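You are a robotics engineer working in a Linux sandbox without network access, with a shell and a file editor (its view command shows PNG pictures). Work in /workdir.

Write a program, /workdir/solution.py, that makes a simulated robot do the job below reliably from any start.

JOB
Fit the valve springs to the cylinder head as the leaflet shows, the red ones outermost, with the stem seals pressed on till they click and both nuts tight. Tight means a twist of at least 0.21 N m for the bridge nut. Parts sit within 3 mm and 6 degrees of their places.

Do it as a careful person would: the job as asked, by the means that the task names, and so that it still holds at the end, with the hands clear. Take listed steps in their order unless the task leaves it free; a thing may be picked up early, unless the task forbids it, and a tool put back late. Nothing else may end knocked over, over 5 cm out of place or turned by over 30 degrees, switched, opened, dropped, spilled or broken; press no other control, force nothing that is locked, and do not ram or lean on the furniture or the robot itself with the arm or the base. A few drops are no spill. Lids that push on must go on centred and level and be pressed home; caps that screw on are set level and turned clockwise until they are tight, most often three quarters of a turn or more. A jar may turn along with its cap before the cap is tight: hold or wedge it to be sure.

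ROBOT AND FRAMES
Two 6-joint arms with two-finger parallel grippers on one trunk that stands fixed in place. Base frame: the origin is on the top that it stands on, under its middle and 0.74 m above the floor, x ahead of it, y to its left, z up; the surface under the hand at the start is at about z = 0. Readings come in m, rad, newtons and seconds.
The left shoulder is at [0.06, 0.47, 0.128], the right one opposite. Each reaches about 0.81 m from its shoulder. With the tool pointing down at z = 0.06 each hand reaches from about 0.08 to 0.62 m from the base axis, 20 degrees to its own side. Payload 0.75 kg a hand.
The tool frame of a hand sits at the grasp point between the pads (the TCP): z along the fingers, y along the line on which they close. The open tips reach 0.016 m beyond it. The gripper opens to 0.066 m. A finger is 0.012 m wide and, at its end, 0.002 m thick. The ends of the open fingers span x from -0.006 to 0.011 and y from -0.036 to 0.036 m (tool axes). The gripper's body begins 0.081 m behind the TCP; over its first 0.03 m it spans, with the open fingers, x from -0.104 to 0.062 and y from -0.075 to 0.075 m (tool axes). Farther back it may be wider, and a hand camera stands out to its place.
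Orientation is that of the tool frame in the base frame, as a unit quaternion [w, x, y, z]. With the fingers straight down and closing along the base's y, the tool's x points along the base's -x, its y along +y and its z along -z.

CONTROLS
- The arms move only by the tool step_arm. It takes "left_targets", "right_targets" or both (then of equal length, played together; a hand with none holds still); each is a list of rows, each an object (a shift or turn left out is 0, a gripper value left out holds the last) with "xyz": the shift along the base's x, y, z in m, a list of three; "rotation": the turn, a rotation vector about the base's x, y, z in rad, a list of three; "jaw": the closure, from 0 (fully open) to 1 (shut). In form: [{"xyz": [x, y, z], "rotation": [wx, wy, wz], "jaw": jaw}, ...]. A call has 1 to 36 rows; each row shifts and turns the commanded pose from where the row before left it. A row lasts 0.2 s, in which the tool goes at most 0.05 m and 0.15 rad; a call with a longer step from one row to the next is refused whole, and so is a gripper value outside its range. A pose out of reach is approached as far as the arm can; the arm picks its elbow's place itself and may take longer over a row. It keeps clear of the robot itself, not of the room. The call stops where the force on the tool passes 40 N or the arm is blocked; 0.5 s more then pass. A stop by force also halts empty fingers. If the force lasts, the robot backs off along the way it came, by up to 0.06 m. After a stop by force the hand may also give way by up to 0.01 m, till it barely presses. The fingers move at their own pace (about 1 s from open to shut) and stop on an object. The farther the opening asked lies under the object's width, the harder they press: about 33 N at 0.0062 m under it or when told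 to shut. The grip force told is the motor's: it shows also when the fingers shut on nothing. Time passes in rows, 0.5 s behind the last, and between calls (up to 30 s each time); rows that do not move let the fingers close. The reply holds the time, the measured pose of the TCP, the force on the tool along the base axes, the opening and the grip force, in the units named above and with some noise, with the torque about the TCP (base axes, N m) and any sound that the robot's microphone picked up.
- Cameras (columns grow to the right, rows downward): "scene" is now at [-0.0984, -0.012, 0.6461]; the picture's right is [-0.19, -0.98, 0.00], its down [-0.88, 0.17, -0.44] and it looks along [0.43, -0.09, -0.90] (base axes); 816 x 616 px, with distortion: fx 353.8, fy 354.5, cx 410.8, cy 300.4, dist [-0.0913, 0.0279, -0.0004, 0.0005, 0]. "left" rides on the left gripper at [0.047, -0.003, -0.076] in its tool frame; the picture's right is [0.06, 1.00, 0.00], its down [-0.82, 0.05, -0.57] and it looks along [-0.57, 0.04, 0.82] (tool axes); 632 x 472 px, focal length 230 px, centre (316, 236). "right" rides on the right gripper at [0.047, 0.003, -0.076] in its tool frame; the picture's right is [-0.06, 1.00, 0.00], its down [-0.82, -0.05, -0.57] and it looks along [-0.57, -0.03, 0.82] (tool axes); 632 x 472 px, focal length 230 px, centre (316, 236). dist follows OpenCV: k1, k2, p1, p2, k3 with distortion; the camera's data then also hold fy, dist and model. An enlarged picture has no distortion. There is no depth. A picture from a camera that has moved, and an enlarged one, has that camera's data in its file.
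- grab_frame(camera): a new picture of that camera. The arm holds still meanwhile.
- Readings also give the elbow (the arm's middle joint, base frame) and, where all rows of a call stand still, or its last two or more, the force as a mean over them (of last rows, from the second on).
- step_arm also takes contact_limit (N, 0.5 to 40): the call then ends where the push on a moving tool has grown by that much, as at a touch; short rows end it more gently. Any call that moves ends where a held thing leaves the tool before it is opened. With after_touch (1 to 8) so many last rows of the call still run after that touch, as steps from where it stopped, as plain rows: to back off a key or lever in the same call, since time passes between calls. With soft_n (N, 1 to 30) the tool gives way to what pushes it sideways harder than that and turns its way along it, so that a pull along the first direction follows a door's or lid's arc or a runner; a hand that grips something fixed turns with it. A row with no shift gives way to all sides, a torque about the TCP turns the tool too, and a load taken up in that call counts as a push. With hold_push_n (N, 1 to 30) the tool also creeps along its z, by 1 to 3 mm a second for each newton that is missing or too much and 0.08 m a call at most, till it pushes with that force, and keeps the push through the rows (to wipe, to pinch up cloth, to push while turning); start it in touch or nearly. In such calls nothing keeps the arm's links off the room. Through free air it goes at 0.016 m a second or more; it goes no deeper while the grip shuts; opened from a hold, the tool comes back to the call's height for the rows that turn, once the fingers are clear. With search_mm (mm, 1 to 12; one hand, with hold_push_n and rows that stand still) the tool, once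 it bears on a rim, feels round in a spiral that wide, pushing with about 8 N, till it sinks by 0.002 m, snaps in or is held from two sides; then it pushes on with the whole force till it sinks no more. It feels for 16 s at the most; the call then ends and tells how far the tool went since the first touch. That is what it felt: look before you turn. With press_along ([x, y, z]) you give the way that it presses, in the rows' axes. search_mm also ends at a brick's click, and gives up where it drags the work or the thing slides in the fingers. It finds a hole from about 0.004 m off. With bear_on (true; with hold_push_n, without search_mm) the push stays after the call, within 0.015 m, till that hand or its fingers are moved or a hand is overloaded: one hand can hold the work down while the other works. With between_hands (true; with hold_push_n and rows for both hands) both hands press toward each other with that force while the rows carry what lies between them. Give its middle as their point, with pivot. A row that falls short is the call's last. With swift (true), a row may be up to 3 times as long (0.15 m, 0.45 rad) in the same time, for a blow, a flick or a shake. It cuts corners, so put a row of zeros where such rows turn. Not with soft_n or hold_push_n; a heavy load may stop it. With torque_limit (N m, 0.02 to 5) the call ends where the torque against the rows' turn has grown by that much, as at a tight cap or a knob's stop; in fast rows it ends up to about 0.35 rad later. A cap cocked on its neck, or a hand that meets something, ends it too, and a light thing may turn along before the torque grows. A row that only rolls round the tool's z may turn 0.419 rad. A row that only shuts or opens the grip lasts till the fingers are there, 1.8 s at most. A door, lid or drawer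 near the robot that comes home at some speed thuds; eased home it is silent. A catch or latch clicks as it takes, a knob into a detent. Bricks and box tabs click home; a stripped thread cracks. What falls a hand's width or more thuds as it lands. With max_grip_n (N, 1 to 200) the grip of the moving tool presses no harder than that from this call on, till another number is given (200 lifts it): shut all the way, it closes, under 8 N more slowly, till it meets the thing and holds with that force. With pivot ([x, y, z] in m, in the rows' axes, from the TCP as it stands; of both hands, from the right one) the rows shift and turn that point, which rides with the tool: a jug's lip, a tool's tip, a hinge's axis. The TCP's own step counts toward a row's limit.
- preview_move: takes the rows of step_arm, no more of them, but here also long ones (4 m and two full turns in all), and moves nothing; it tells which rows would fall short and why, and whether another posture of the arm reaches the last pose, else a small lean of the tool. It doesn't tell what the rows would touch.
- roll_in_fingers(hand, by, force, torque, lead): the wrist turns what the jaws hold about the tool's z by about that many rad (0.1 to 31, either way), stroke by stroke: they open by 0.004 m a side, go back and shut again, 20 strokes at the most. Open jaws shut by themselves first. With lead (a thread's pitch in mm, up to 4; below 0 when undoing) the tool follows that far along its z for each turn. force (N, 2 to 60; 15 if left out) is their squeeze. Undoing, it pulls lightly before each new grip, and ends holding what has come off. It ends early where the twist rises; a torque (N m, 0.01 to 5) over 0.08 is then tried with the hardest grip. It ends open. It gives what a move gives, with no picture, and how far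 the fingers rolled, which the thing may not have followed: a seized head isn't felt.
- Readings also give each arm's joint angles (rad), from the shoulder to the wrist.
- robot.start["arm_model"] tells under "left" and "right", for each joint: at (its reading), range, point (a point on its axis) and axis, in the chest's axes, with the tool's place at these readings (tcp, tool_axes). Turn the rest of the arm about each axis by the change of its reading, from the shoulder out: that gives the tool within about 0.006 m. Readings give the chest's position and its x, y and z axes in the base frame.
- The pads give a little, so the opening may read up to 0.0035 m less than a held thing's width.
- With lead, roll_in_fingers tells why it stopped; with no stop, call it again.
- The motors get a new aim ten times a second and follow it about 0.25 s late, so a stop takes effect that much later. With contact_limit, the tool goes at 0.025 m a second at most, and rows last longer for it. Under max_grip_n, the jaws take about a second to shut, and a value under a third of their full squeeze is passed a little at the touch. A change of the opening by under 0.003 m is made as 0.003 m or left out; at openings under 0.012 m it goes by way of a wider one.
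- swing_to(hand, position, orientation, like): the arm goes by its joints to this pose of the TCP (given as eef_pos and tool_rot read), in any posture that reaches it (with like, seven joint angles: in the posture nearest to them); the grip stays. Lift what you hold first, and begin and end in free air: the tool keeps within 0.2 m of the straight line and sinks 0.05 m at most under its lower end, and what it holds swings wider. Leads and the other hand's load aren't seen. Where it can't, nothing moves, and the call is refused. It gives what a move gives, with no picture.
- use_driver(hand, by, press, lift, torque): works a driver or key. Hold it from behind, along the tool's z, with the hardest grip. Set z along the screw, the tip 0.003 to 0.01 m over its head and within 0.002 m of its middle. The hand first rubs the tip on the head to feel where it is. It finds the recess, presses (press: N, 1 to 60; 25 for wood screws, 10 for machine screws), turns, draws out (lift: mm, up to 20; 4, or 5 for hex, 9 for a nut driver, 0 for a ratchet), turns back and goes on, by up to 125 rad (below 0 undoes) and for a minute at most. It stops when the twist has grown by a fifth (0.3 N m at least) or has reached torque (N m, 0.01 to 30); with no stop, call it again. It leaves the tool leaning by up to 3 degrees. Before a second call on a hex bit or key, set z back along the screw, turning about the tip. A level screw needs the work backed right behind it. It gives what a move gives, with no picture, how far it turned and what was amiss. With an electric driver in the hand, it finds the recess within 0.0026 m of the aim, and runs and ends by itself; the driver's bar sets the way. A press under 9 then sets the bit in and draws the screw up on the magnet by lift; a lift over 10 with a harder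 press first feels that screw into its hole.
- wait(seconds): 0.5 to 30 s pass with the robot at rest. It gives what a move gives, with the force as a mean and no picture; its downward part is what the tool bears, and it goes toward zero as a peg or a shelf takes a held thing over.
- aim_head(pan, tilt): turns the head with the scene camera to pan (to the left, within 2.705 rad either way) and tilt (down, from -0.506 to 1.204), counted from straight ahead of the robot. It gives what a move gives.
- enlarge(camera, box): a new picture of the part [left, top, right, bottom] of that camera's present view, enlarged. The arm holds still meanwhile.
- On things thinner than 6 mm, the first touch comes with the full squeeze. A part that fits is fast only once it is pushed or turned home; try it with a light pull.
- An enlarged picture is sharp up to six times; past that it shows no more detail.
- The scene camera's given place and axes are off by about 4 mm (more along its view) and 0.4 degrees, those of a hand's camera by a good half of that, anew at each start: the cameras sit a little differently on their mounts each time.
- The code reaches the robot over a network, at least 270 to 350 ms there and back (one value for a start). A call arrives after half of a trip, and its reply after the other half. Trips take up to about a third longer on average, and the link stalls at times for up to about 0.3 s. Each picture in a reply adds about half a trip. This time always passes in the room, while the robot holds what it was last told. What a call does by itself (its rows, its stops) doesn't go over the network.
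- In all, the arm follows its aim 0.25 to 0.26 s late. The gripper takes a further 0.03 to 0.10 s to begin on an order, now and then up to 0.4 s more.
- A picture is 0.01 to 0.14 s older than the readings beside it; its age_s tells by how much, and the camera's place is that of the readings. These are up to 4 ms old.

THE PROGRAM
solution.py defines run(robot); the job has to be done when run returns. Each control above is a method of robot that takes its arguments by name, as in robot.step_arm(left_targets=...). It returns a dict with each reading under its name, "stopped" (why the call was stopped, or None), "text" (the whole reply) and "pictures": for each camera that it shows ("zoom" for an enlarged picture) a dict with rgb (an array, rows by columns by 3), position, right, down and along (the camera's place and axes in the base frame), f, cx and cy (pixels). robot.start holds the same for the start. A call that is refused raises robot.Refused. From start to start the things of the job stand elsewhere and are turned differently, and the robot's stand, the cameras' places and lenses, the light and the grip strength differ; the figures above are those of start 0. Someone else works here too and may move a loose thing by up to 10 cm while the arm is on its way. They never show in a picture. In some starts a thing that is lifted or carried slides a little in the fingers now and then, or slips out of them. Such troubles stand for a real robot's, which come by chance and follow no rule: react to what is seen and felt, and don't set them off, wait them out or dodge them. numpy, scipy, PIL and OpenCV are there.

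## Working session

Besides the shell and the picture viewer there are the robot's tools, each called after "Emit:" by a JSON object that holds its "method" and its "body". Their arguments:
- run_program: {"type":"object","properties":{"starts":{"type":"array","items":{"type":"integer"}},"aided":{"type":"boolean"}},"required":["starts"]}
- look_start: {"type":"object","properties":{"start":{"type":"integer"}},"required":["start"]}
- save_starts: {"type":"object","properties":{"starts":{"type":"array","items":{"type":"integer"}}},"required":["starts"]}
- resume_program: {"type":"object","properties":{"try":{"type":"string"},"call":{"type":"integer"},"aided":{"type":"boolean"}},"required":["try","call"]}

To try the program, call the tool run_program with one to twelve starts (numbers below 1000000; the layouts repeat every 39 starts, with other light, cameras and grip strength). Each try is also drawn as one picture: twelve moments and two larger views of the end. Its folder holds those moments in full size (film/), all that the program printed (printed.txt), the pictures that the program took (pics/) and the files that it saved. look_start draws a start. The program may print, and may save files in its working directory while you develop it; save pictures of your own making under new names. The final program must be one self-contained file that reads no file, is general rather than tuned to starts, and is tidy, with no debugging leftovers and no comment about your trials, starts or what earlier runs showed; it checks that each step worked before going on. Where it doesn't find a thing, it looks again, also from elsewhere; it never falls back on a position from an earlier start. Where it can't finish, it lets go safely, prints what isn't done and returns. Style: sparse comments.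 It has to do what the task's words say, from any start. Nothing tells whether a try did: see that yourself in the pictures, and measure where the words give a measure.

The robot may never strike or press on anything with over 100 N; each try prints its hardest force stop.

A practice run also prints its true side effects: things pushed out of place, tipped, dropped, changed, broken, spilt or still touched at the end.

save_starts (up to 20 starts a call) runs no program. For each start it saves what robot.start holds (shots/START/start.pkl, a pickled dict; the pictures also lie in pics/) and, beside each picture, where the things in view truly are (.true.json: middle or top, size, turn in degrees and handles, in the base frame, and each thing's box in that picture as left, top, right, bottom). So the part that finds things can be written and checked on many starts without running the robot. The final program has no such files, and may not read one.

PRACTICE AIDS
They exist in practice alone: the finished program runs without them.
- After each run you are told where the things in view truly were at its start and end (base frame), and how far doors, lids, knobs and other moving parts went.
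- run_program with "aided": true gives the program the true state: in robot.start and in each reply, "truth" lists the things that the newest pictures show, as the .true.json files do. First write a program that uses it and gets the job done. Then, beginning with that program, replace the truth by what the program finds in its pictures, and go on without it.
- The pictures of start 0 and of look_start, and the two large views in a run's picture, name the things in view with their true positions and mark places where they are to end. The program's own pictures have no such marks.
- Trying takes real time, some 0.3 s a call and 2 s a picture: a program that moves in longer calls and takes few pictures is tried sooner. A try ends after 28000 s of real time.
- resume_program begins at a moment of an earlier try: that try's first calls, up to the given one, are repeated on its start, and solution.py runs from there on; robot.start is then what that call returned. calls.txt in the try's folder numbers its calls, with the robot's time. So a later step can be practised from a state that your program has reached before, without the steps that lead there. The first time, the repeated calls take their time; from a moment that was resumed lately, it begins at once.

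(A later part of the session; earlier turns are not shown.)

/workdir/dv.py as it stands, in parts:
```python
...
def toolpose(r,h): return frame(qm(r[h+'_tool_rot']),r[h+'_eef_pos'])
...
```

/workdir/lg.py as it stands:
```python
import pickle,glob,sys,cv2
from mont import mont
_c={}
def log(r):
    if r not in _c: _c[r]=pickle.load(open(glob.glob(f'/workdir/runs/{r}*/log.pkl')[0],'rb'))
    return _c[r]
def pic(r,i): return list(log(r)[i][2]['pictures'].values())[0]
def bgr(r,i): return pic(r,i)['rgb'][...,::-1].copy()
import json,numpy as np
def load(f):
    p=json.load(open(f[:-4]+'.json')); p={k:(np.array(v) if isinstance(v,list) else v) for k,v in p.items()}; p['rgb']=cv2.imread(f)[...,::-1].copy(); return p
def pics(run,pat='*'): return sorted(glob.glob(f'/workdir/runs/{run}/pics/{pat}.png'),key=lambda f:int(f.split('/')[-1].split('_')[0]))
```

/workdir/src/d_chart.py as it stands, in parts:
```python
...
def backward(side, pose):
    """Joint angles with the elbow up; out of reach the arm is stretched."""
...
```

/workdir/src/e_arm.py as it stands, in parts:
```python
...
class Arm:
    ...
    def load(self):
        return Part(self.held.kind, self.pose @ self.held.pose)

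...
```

```bash
cd /workdir && ./py - <<'EOF'
from dv import *
calls=pickle.load(open('runs/020_start5/calls.pkl','rb'))
for n,name,kw,r in calls:
    if 1317<=n<=1362 or 1410<=n<=1416:
        if name!='step_arm':
            t=[(x['centre'],x['yaw']) for x in r.get('truth',[]) if 'nut' in x['name'] and x['centre'][1]<-0.1]
            print(n,name,t); continue
        rows=kw['right_targets']; p=toolpose(r,'right'); q=backward('right',p)
        print(n,len(rows),rows[0].get('jaw',''),kw.get('torque_limit',''),'rot %.2f'%np.sum([x.get('rotation',[0,0,0])[2] for x in rows]),'t %.1f'%r['clock'],(p[:3,3]*1e3).round(1),'q6 %.2f'%q[5],'F',r['right_wrist_force'],'T',r['right_torque'],'w',r['right_grip_width'],r['right_grip_force'],(r['stopped'] or '')[:17])
EOF
```

```text
1317 enlarge [([0.275, -0.163, 0.136], -100.0)]
1318 6   rot -0.01 t 2660.6 [ 270.9 -161.8  153.8] q6 -2.59 F [0.6, 0.3, 2.2] T [0.0, 0.05, 0.0] w 0.044 0.0 
1319 2   rot -0.00 t 2661.8 [ 270.1 -162.7  151.7] q6 -2.59 F [-0.3, -2.0, -0.5] T [-0.06, -0.01, 0.05] w 0.044 0.0 
1320 2   rot -0.00 t 2663.1 [ 270.1 -160.3  152. ] q6 -2.59 F [-0.2, -1.6, -1.0] T [-0.06, -0.06, 0.06] w 0.044 0.0 
1321 1 1.0  rot 0.00 t 2664.3 [ 268.  -156.9  152.4] q6 -2.59 F [-1.7, -0.6, -0.5] T [0.24, 0.02, 0.06] w 0.0291 28.3 
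1322 36  0.27 rot -3.65 t 2672.4 [ 268.4 -156.7  151.5] q6 1.06 F [0.7, 3.4, 0.9] T [-0.11, -0.11, 0.07] w 0.0291 28.4 
1323 20  0.27 rot -1.44 t 2677.2 [ 268.4 -156.9  151.4] q6 2.50 F [1.5, 1.9, 3.6] T [-0.13, -0.14, 0.1] w 0.0291 27.6 
1324 1 0.33333333333333337  rot 0.00 t 2678.5 [ 269.4 -157.5  151.4] q6 2.50 F [1.3, 1.8, 0.9] T [-0.05, 0.05, 0.06] w 0.044 0.1 
1325 36   rot 3.65 t 2686.6 [ 270.1 -160.5  151.1] q6 -1.13 F [0.0, 1.1, 0.3] T [-0.02, -0.02, -0.05] w 0.044 0.1 
1326 20   rot 1.44 t 2691.3 [ 270.8 -161.5  150.9] q6 -2.57 F [-0.5, -0.4, 0.4] T [0.03, -0.04, -0.05] w 0.044 0.0 
1327 grab_frame [([0.275, -0.163, 0.135], -30.0)]
1328 enlarge [([0.275, -0.163, 0.135], -30.0)]
1329 2   rot 0.02 t 2693.8 [ 269.6 -160.6  148.8] q6 -2.60 F [2.8, 4.2, 0.4] T [-0.03, 0.0, -0.06] w 0.044 0.0 
1330 2   rot -0.01 t 2695.0 [ 271.  -160.2  149.7] q6 -2.59 F [2.8, 4.0, -0.1] T [-0.03, 0.07, 0.0] w 0.044 0.0 
1331 2   rot -0.01 t 2696.2 [ 269.5 -160.8  149.8] q6 -2.59 F [0.6, 0.5, -1.0] T [0.03, -0.09, 0.05] w 0.044 0.0 
1332 1 1.0  rot 0.00 t 2697.5 [ 267.3 -157.6  150.2] q6 -2.59 F [-1.0, 3.4, -1.6] T [0.15, 0.0, 0.02] w 0.0286 28.5 
1333 36  0.27 rot -3.64 t 2706.0 [ 250.4 -156.6  150.5] q6 1.04 F [-13.3, -3.8, 4.9] T [-0.24, 0.12, 0.28] w 0.0087 27.5 
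1334 20  0.27 rot -1.44 t 2707.3 [ 248.9 -153.8  151.1] q6 1.17 F [-1.4, 0.1, -0.4] T [0.04, -0.04, -0.05] w 0.0 14.2 stopped in row 2 
1335 1 0.33333333333333337  rot 0.00 t 2709.0 [ 248.7 -154.   151.1] q6 1.17 F [-0.9, -0.8, -0.8] T [0.03, -0.03, -0.04] w 0.0442 0.0 Traceback (most recent call last):
  File "<stdin>", line 8, in <module>
KeyError: 'right_targets'
```

```bash
cd /workdir && grep -E "sight|over seat|recheck nut" runs/020_start5/log.txt | sed -E "s/ +/ /g; s/\[ /[/g" | awk '$1>=1160 && $1<=1345' | cut -c1-120 | head -70; ./py - <<'EOF'
from dv import *
calls=pickle.load(open('runs/020_start5/calls.pkl','rb'))
for (n0,_,_,r0),(n,name,kw,r) in zip(calls,calls[1:]):
    if name=='step_arm' and 1160<n:
        h='left' if 'left_targets' in kw else 'right'
        if kw[h+'_targets'][0].get('jaw')==1.0 and h+'_eef_pos' in r0: print(n,h,(np.array(r[h+'_eef_pos'])-r0[h+'_eef_pos'])*1e3,r[h+'_grip_width'],end=' | ')
EOF
```

```text
1163 2184 sight head 0.71 7 [-0.9 -1.68 -0.02 -0.1 0.93 -0.08]
1164 2184 recheck nut 0.38 [272.9 56.8 141.7] t1 moved [0.39 -0.9 3.18]
1164 2184 over seat [0.39 -0.9 7.18] tilt 0.6
1172 2216 sight head 0.71 7 [-0.18 -0.51 -0.03 -0.06 0.78 0.02]
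1173 2216 recheck nut 0.33 [273.2 57.2 140.9] t0 moved [0.65 -0.46 -0.75]
1173 2216 over seat [0.65 -0.46 6.43] tilt 0.1
1184 2250 sight head 0.75 7 [-0.01 -0.37 0.11 -0.04 0.47 0.01]
1185 2250 recheck nut 0.30 [273.2 57.2 139.9] t0 moved [0.72 -0.47 -1. ]
1185 2250 over seat [0.72 -0.47 5.44] tilt 0.4
1195 2289 sight head 0.70 7 [0.2 -0.14 -0.25 0.01 0.66 0.01]
1196 2289 recheck nut 0.29 [273.2 57.3 138.9] t1 moved [0.67 -0.37 -1. ]
1196 2289 over seat [0.67 -0.37 4.44] tilt 0.5
1204 2322 sight head 0.71 7 [0.29 -0.04 -0.15 0.11 0.46 0.01]
1205 2322 recheck nut 0.31 [273.3 57.5 137.8] t0 moved [0.74 -0.2 -1.13]
1205 2322 over seat [0.74 -0.2 3.31] tilt 0.4
1216 2359 sight head 0.71 7 [0.21 0. -0.05 0.02 0.58 0.02]
1217 2359 recheck nut 0.30 [273.2 57.6 136.9] t1 moved [0.61 -0.13 -0.93]
1217 2359 over seat [0.61 -0.13 2.38] tilt 0.5
1226 2391 sight head 0.71 7 [0.26 -0.1 0.19 -0.06 0.56 0.01]
1227 2391 recheck nut 0.29 [273.3 57.3 136.1] t0 moved [0.69 -0.43 -0.82]
1227 2391 over seat [0.69 -0.43 1.56] tilt 0.2
1236 2418 sight head 0.71 7 [0.29 -0.17 0.07 -0.05 0.51 0.03]
1237 2418 recheck nut 0.32 [273.2 57.4 135.3] t0 moved [0.6 -0.31 -0.76]
1237 2418 over seat [0.6 -0.31 0.8 ] tilt 0.4
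1243 2436 sight head 0.55 7 [2.1 -4.07 -3.27 0.48 5.28 -0.07]
1244 2436 recheck nut 0.41 [271.3 -164.5 141.6] t0 moved [1.45 3.77 3.06]
1244 2436 over seat [1.45 3.77 7.06] tilt 0.3
1252 2471 sight head 0.57 7 [0.29 -0.54 0.19 0.09 -0.43 0.16]
1253 2471 recheck nut 0.34 [271.5 -164.3 141.0] t1 moved [1.62 4.02 -0.58]
1253 2471 over seat [1.62 4.02 6.48] tilt 0.6
1263 2504 sight head 0.59 7 [1.3 -1.23 -3.96 0.52 6.68 0.04]
1264 2504 recheck nut 0.36 [271.3 -164.3 139.8] t1 moved [1.41 3.98 -1.14]
1264 2504 over seat [1.41 3.98 5.33] tilt 0.7
1273 2536 sight head 0.62 7 [0.65 -1.45 -3.72 0.46 5.97 0.09]
1274 2536 recheck nut 0.32 [271.1 -164.1 138.8] t0 moved [1.16 4.16 -1.07]
1274 2536 over seat [1.16 4.16 4.26] tilt 0.4
1284 2570 sight head 0.62 7 [0.72 -1.71 -4.06 0.47 6.61 0.04]
1285 2570 recheck nut 0.33 [271.0 -164.1 138.0] t1 moved [1.07 4.2 -0.81]
1285 2570 over seat [1.07 4.2 3.45] tilt 0.8
1294 2603 sight head 0.62 7 [0.85 -1.49 -3.36 0.43 5.7 0.11]
1295 2603 recheck nut 0.32 [270.9 -164.1 136.9] t1 moved [0.99 4.19 -1.1 ]
1295 2603 over seat [0.99 4.19 2.35] tilt 0.6
1304 2635 sight head 0.63 7 [0.55 -1.52 -3.56 0.36 5.49 0.14]
1305 2635 recheck nut 0.30 [270.8 -164.0 135.8] t1 moved [0.86 4.35 -1.04]
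1305 2635 over seat [0.86 4.35 1.31] tilt 0.6
1311 2652 sight head 0.62 7 [0.5 -1.54 -3.33 0.37 5.19 0.13]
1312 2652 recheck nut 0.28 [270.8 -163.9 135.7] t1 moved [0.9 4.42 -0.13]
1312 2652 over seat [0.9 4.42 1.17] tilt 0.8
1316 2657 sight head 0.57 7 [0.43 -2.78 -3.36 0.19 5.47 0.13]
1317 2657 recheck nut 0.36 [270.6 -163.4 135.7] t0 moved [0.69 4.95 -2.78]
1317 2657 over seat [0.69 4.95 1.22] tilt 0.4
1327 2691 sight head 0.61 7 [0.27 -0.46 -2.83 0.56 4.54 0.07]
1328 2691 recheck nut 0.29 [270.4 -163.5 134.3] t1 moved [0.42 4.76 -1.46]
1328 2691 over seat [0.42 4.76 -0.24] tilt 0.6
1342 2724 sight head 0.56 7 [0.69 -1.47 -2.68 0.09 4.16 0.13]
1343 2724 recheck nut 0.37 [270.5 -163.2 134.1] t0 moved [0.57 5.11 -4.39]
1343 2724 over seat [0.57 5.11 -0.39] tilt 0.3
1166 left [ 0.7  0.2 -0.8] 0.0291 | 1178 left [ 1.4  0.1 -0.2] 0.0283 | 1189 left [1.1 0.  1.2] 0.0283 | 1198 left [ 0.3 -0.1 -1.4] 0.0291 | 1210 left [-0.5 -1.   1.2] 0.0286 | 1220 left [1.2 0.  0.2] 0.0283 | 1230 left [ 0.3  0.9 -0.2] 0.0291 | 1246 right [-1.4  2.9 -0.5] 0.0283 | 1257 right [-3.3  1.9  0.1] 0.0291 | 1267 right [-3.   1.9  0.2] 0.0283 | 1278 right [-2.   2.3  0. ] 0.0288 | 1288 right [-1.   2.9 -0.1] 0.0291 | 1298 right [-2.8  2.1 -0.3] 0.0283 | 1307 right [-1.7  2.9 -0.7] 0.0288 | 1321 right [-2.1  3.4  0.4] 0.0291 | 1332 right [-2.2  3.2  0.4] 0.0286 | 1347 right [-3.8  3.5  0.2] 0.0291 | 1360 right [-2.4  3.7  0.1] 0.0291 | 1373 right [-3.5  3.7  0.8] 0.0291 | 1387 right [-3.1  4.6  0.8] 0.0291 | 1400 right [-2.9  4.6  0.1] 0.0291 | 1413 right [-4.7  4.   0.9] 0.0291 | 1425 right [-1.9  3.3 -0.3] 0.0291 | 1438 right [-2.3  4.1  0.9] 0.0291 | 1452 right [-3.1  4.1 -0.2] 0.0291 | 
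```

```bash
cd /workdir && ls && wc -l src/* && cat src/h_job.py
```

```text
an1.py
an2.py
build.py
cal.py
cal_head.py
dm.py
dv.py
ed.py
exp
kin.py
lg.py
lv.sh
mont.py
old
pics
py
replay.py
runs
shots
sm.sh
solution.py
src
start0
tmp
truth.py
   96 src/a_geom.py
  443 src/b_vision.py
  196 src/c_things.py
  197 src/d_chart.py
  241 src/e_arm.py
  182 src/f_plan.py
  224 src/g_bench.py
  295 src/h_job.py
   96 src/z_dev.py
 1970 total


# ---------------------------------------------------------------- the job

STEPS = [(SEAL, STEMS[::-1]), (RED, STEMS[::-3]), (BLUE, STEMS[2:0:-1]), (RETAINER, STEMS), (BRIDGE, (0,)), (NUT, STUDS)]
STROKE, PITCH, TIGHT = 2.55, 1.25 * MM, 0.27


class Job(Bench):

    def __init__(self, robot):
        super().__init__(robot)
        self.setbacks = Trouble, robot.Refused, ValueError, cv2.error
        self.clicked, self.tight = set(), set()

    def prepare(self, attempt):
        view = self.overview((0.0, 0.25, -0.25)[attempt % 3])
        if HEAD not in self.chart.known:
            raise Trouble("the cylinder head is not to be seen")
        for arm in self.arms[::-1]:
            self.calibrate(arm)
        view.pose = self.scene_pose()
        self.search(view, (BRIDGE, RED, BLUE, SEAL, NUT, RETAINER))
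        return True

    def take(self, arm, part, seat, reluctance):
        """Picks a part up."""
        kind, solids = part.kind, self.solids(part)
        drops = np.arange(-6, 6.1, 0.25)[:, None] * MM * UP
        lying = Part(kind, shifted(part.pose, rested(part, solids, drops, 3 * MM)))
        cost, tool, width = choose_grip(arm, lying, seat, solids, reluctance)
        if not np.isfinite(cost):
            self.loose = sorted(self.loose, key=lambda other: other is part)
            raise Trouble(f"there is no room to grip a {kind.name}")
        offset = shifted(tool, -lying.middle)
        ahead = shifted(offset, -offset[:3, 2] * (kind.top + 0.008))
        lifts = np.arange(0, 0.08, 0.004)[:, None] * UP
        room = clearance(solids, shifted(ahead, lying.middle + lifts), fingers(width + 0.012))
        lift = lifts[(room > 0.007).argmax()]
        arm.jaws(width + 0.012)
        self.travel(arm, shifted(ahead, part.middle + lift))
        shot = arm.past_fingers(arm.look(around(part.middle, kind.size + 0.012)))
        arm.shunned.append(tool)
        if not self.recheck(shot, part, [part.pose], 0.012, LIKELY):
            raise Trouble(f"a {kind.name} is no longer where it was")
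        arm.settle(shifted(ahead, part.middle + lift), UP * TIP, 1.5 * MM, 4 * MM, 3)
        if lift.any():
            arm.settle(shifted(ahead, part.middle), UP * TIP, 1.5 * MM, 3 * MM, 3, contact_limit=18)
        arm.settle(shifted(offset, part.middle), UP * TIP, 1 * MM, 0.8 * MM, 5, contact_limit=18)
        note("  miss", twist(shifted(offset, part.middle), arm.pose) * 1e3)  #dev
        arm.jaws(0)
        note("  closed %.1f" % (arm.width * 1e3), "force", arm.force)  #dev
        if arm.width < width - 5 * MM:
            arm.jaws(width + 0.012)
            raise Trouble(f"the fingers missed a {kind.name}")
        self.forget(part)
        arm.held = Part(kind, centred(kind, inv(arm.pose) @ part.pose))
        arm.rise(0.03, 0.008)
        arm.shunned.pop()
        self.check_load(arm)

    def aimed(self, arm, rot, y, height):
        """The tool's pose, turned about like rot, that holds its part true and that far over its seat."""
        held, seat = arm.held, self.seat(arm.held.kind, y)
        axis = rot @ held.pose[:3, 2]
        rot = shortest_turn(axis * np.sign(axis[2]), UP) @ rot
        if held.kind is BRIDGE:
            axis = rot @ held.pose[:3, 1]
            rot = shortest_turn(axis * np.sign(axis @ seat[:3, 1]), seat[:3, 1]) @ rot
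        return frame(rot, seat[:3, 3] + UP * height - rot @ held.middle)

    def hover(self, arm, rot, y):
        """Brings the held part just over its stem or stud."""
        kind = arm.held.kind
        entry = kind.entry - kind.seat
        self.travel(arm, self.aimed(arm, rot, y, entry + 0.018))
        for height, within in ((6 * MM, 1.5 * MM), (5 * MM, 0.6 * MM)):
            if not self.sight(arm, arm.look()):
                raise Trouble("the cylinder head is not where it was")
            self.check_load(arm)
            arm.settle(self.aimed(arm, rot, y, entry + height), carry(arm.held.pose, kind.ends), within, 3 * MM, 6)

    def let_go(self, arm):
        part, arm.held = arm.load, None
        arm.jaws(arm.width + 0.012)
        arm.rise(0.035, 0.008)
        return part

    def put_down(self, arm, heir):
        """Sets the held part on the table, for another grip."""
        kind, tool = arm.held.kind, choose_rest(arm, heir, self.solids())
        if tool is None:
            raise Trouble(f"there is no place to put a {kind.name} down")
        self.travel(arm, shifted(tool, UP * 0.022))
        self.check_load(arm)
        arm.slide(shifted(tool, UP * (0.005 - carry(tool, arm.held.hull)[:, 2].min())), 0.005)
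        arm.push(1.5, 2)
        self.loose.insert(0, self.let_go(arm))

    def over_seat(self, part, y):
        """How far a part is from its seat: sideways, in height and in its tilt."""
        seat = self.seat(part.kind, y)
        axis = part.pose[:3, 2] * (np.sign(part.pose[2, 2]) if part.kind.either_way else 1)
        off = part.middle - seat[:3, 3]
        note("  over seat", off * 1e3, "tilt %.1f" % (angle(axis, UP) / DEG))  #dev
        return norm(off[:2]), off[2], angle(axis, UP)

    def insert(self, arm, rot, y):
        """Lets the held part down its stem or stud, feeling for the way where it catches."""
        kind = arm.held.kind
        arm.shunned.append(self.aimed(arm, rot, y, 0))
        self.hover(arm, rot, y)
        checkpoint(self, "hover_%s%d" % (kind.name[:3], y), rot=rot, y=y)  #dev
        height = kind.entry - kind.seat - 4 * MM
        arm.slide(self.aimed(arm, rot, y, height), 0.003)
        for attempt in range(3):
            heard = arm.push(8, 1, search_mm=3.5) if attempt else arm.push(2.5, 1 + height / 0.014)
            if "snap" in heard and kind is SEAL:
                self.clicked.add(y)
            self.sight(arm, arm.look())
            self.check_load(arm)
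            aside, height, tilt = self.over_seat(arm.load, y)
            if aside > 4.5 * MM or tilt > 12 * DEG:
                break
            if height < kind.slack:
                return self.let_go(arm)
        raise Trouble(f"a {kind.name} did not go on")

    def inspect(self, arm, kind, y, height=0.0):
        """The part that is on this stem or stud."""
        self.sight(arm, arm.look())
        part = Part(kind, shifted(self.seat(kind, y), UP * height))
        shot = arm.past_fingers(arm.look(around(part.middle, kind.size + 0.012)))
        found = self.recheck(shot, part, [part.pose], 0.01, 1.5 * LIKELY) or self.examine(arm, part)
        truth(kind.name, self.seat(kind, y)[:3, 3])  #dev
        if not found:
            raise Trouble(f"a {kind.name} is not in its place")
        return part

    def confirm(self, arm, kind, y):
        """Makes sure that the part sits in its place."""
        part = self.inspect(arm, kind, y, 8 * MM * (kind is NUT))
        aside, height, tilt = self.over_seat(part, y)
        if aside > 2.6 * MM or not -3 * MM < height < kind.slack or tilt > (10 if kind is SEAL else 5.5) * DEG:
            self.loose.insert(0, part)
            raise Trouble(f"a {kind.name} does not sit right")
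        self.fitted.append((kind, y))

    def advance(self, kind, y, attempt):
        """Gets a part of this kind into its place, or a grip nearer to that."""
        seat, reluctance = self.seat(kind, y), min(0.6 * attempt, 2.5)
        arm = next((arm for arm in self.arms if arm.held), None)
        if arm is None:
            arm, part = self.find(kind, seat)
            self.take(arm, part, seat, reluctance)
        costs, tools = fitting(arm, kind, arm.held.pose[None], np.array([arm.width]), seat, self.solids())
        note("  fitting cost %.1f" % costs[0], arm.side, "lean %.0f" % (angle(tools[0, :3, 2], -UP) / DEG))  #dev
        if costs[0] > REGRASP + reluctance:
            self.put_down(arm, self.nearest_arm(seat[:3, 3]))
            return False
        self.insert(arm, tools[0, :3, :3], y)
        self.confirm(arm, kind, y)
        return True

    def press_on(self, y, attempt):
        """Presses a seal home with the fingertips, either side of the stem."""
        arm = self.nearest_arm(self.seat(SEAL, y)[:3, 3])
        held = held_at(DOWN, UP * SEAL.top, 3.5, 0)
        tool = best_turns(arm, self.seat(SEAL, y) @ SPINS, held[None], np.array([0.004]), self.solids())[1][0]
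        arm.shunned.append(tool)
        arm.jaws(0.02)
        self.travel(arm, shifted(tool, UP * 0.04))
        self.sight(arm, arm.look())
        goal = frame(tool[:3, :3], self.seat(SEAL, y)[:3, 3] - tool[:3, :3] @ held[:3, 3])
        arm.slide(shifted(goal, UP * 0.016), 0.005)
        arm.jaws(0.0085)
        arm.settle(shifted(goal, UP * 0.013), UP * TIP, 0.7 * MM, 3 * MM, 6)
        if "snap" in arm.push(30 if attempt else 26, 3) + arm.push(1, 2.4):
            self.clicked.add(y)
        arm.rise(0.04)
        arm.jaws(0.026)
        height = self.over_seat(self.inspect(arm, SEAL, y), y)[1]
        return y in self.clicked or attempt >= 3 and height < 0.7 * MM

    def wind(self, y, short, attempt):
        """Turns a nut down, stroke by stroke, till it is that short of its seat or tight."""
        arm, height = self.nearest_arm(self.seat(NUT, y)[:3, 3]), 4 * MM

        def posture(height, roll):
            grip = frame(DOWN, self.seat(NUT, y)[:3, 3] + UP * (height + TIP - 2.5 * MM))
            return np.r_[backward(arm.side, grip)[:5], roll]

        def roll(height, to, **options):
            path = np.linspace(arm.joints + self.chart[arm.side], posture(height, to), 9)
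            return arm.play(arm.timed(path, 0.01), **options)

        arm.jaws(0.044)
        self.travel(arm, forward(arm.side, posture(0.035, -STROKE)))
        for _ in range(16):
            height = self.over_seat(self.inspect(arm, NUT, y, height), y)[1]
            if height < short:
                break
            arm.settle(forward(arm.side, posture(height, -STROKE)), UP * TIP, 0.8 * MM, 1.5 * MM, 5)
            arm.jaws(0)
            if arm.width < 2 * NUT.radius - 4 * MM:
                raise Trouble("the fingers missed a nut")
            turned = min(2 * STROKE, (height - short) / PITCH * 2 * np.pi + 1.5)
            stopped = roll(height - turned * PITCH / 4, turned - STROKE, torque_limit=TIGHT)
            note("  stroke", stopped, "q6 %.2f" % arm.joints[5], _D["last"][arm.side + "_torque"], _D["last"].get("heard"))  #dev
            if stopped and height > 4 * MM:
                roll(height, -STROKE, torque_limit=2 * TIGHT)
            arm.jaws(0.044)
            if stopped and height <= 4 * MM:
                if "torque" not in stopped and "twist" not in stopped:
                    raise Trouble(f"the {arm.side} arm was stopped: {stopped}")
                if arm.joints[5] < 0.8 - STROKE:
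                    self.tight.add(y)
                    break
            roll(height + 0.002, -STROKE)
        else:
            raise Trouble("a nut does not get tight")
        arm.rise(0.035, 0.008)
        return True

    def persist(self, step, *arguments):
        """Tries a step until it has worked."""
        why = "it did not work"
        for attempt in range(10):
            note("#####", step.__name__, *[getattr(a, "name", a) for a in arguments], "attempt", attempt)  #dev
            checkpoint(self, "%s_%s_%d" % (step.__name__[:3], "".join(str(getattr(a, "name", a))[:4].strip() for a in arguments), attempt))  #dev
            try:
                if step(*arguments, attempt):
                    for arm in self.arms:
                        arm.shunned = []
                    return
            except self.setbacks as setback:
                why = str(setback)
                note("TROUBLE", setback if isinstance(setback, Trouble) else traceback.format_exc())  #dev
                for arm in self.arms:
                    self.back_off(arm)
        raise Stuck(why)

    def back_off(self, arm):
        with suppress(*self.setbacks):
            if not arm.held and arm.width > 0.012:
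                arm.jaws(arm.width + 0.004)
            if arm.pose[2, 3] < 0.2:
                arm.rise(0.03)

    def work(self):
        self.persist(self.prepare)
        for kind, places in STEPS:
            for y in places:
                self.persist(self.advance, kind, y)
                if kind is SEAL and y not in self.clicked:
                    self.persist(self.press_on, y)
            self.loose = [part for part in self.loose if part.kind is not kind]
        self.tighten()

    def tighten(self):
        """Runs both nuts down before either bears on the bridge, then tightens them in turn."""
        for y in STUDS:
            self.persist(self.wind, y, 1.2 * MM)
        for y in STUDS[::-1] + STUDS[1:]:
            self.persist(self.wind, y, -np.inf)

    def retire(self):
        """Sets down what is still held and takes the hands out of the way."""
        for arm in self.arms:
            with suppress(*self.setbacks):
                if arm.held:
                    self.put_down(arm, arm)
            with suppress(*self.setbacks):
                if arm.held:
                    arm.push(2, 7)
                    self.let_go(arm)
            with suppress(*self.setbacks):
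                self.park(arm)

    def undone(self):
        missing = [(kind, sum((kind, y) not in self.fitted for y in places)) for kind, places in STEPS]
        counts = [(f"{kind.name} not fitted", count) for kind, count in missing]
        counts += [("seal not heard to click", len(STEMS) - len(self.clicked)),
                   ("nut not tight", len(STUDS) - len(self.tight))]
        return [f"{count} x {what}" for what, count in counts if count]


def run(robot):
    job = Job(robot)
    try:
        job.work()
    except Stuck as stuck:
        print(f"Stopped: {stuck}.")
    job.retire()
    print("Not done: " + ", ".join(job.undone()) + "." if job.undone() else "All parts are fitted and both nuts are tight.")
```

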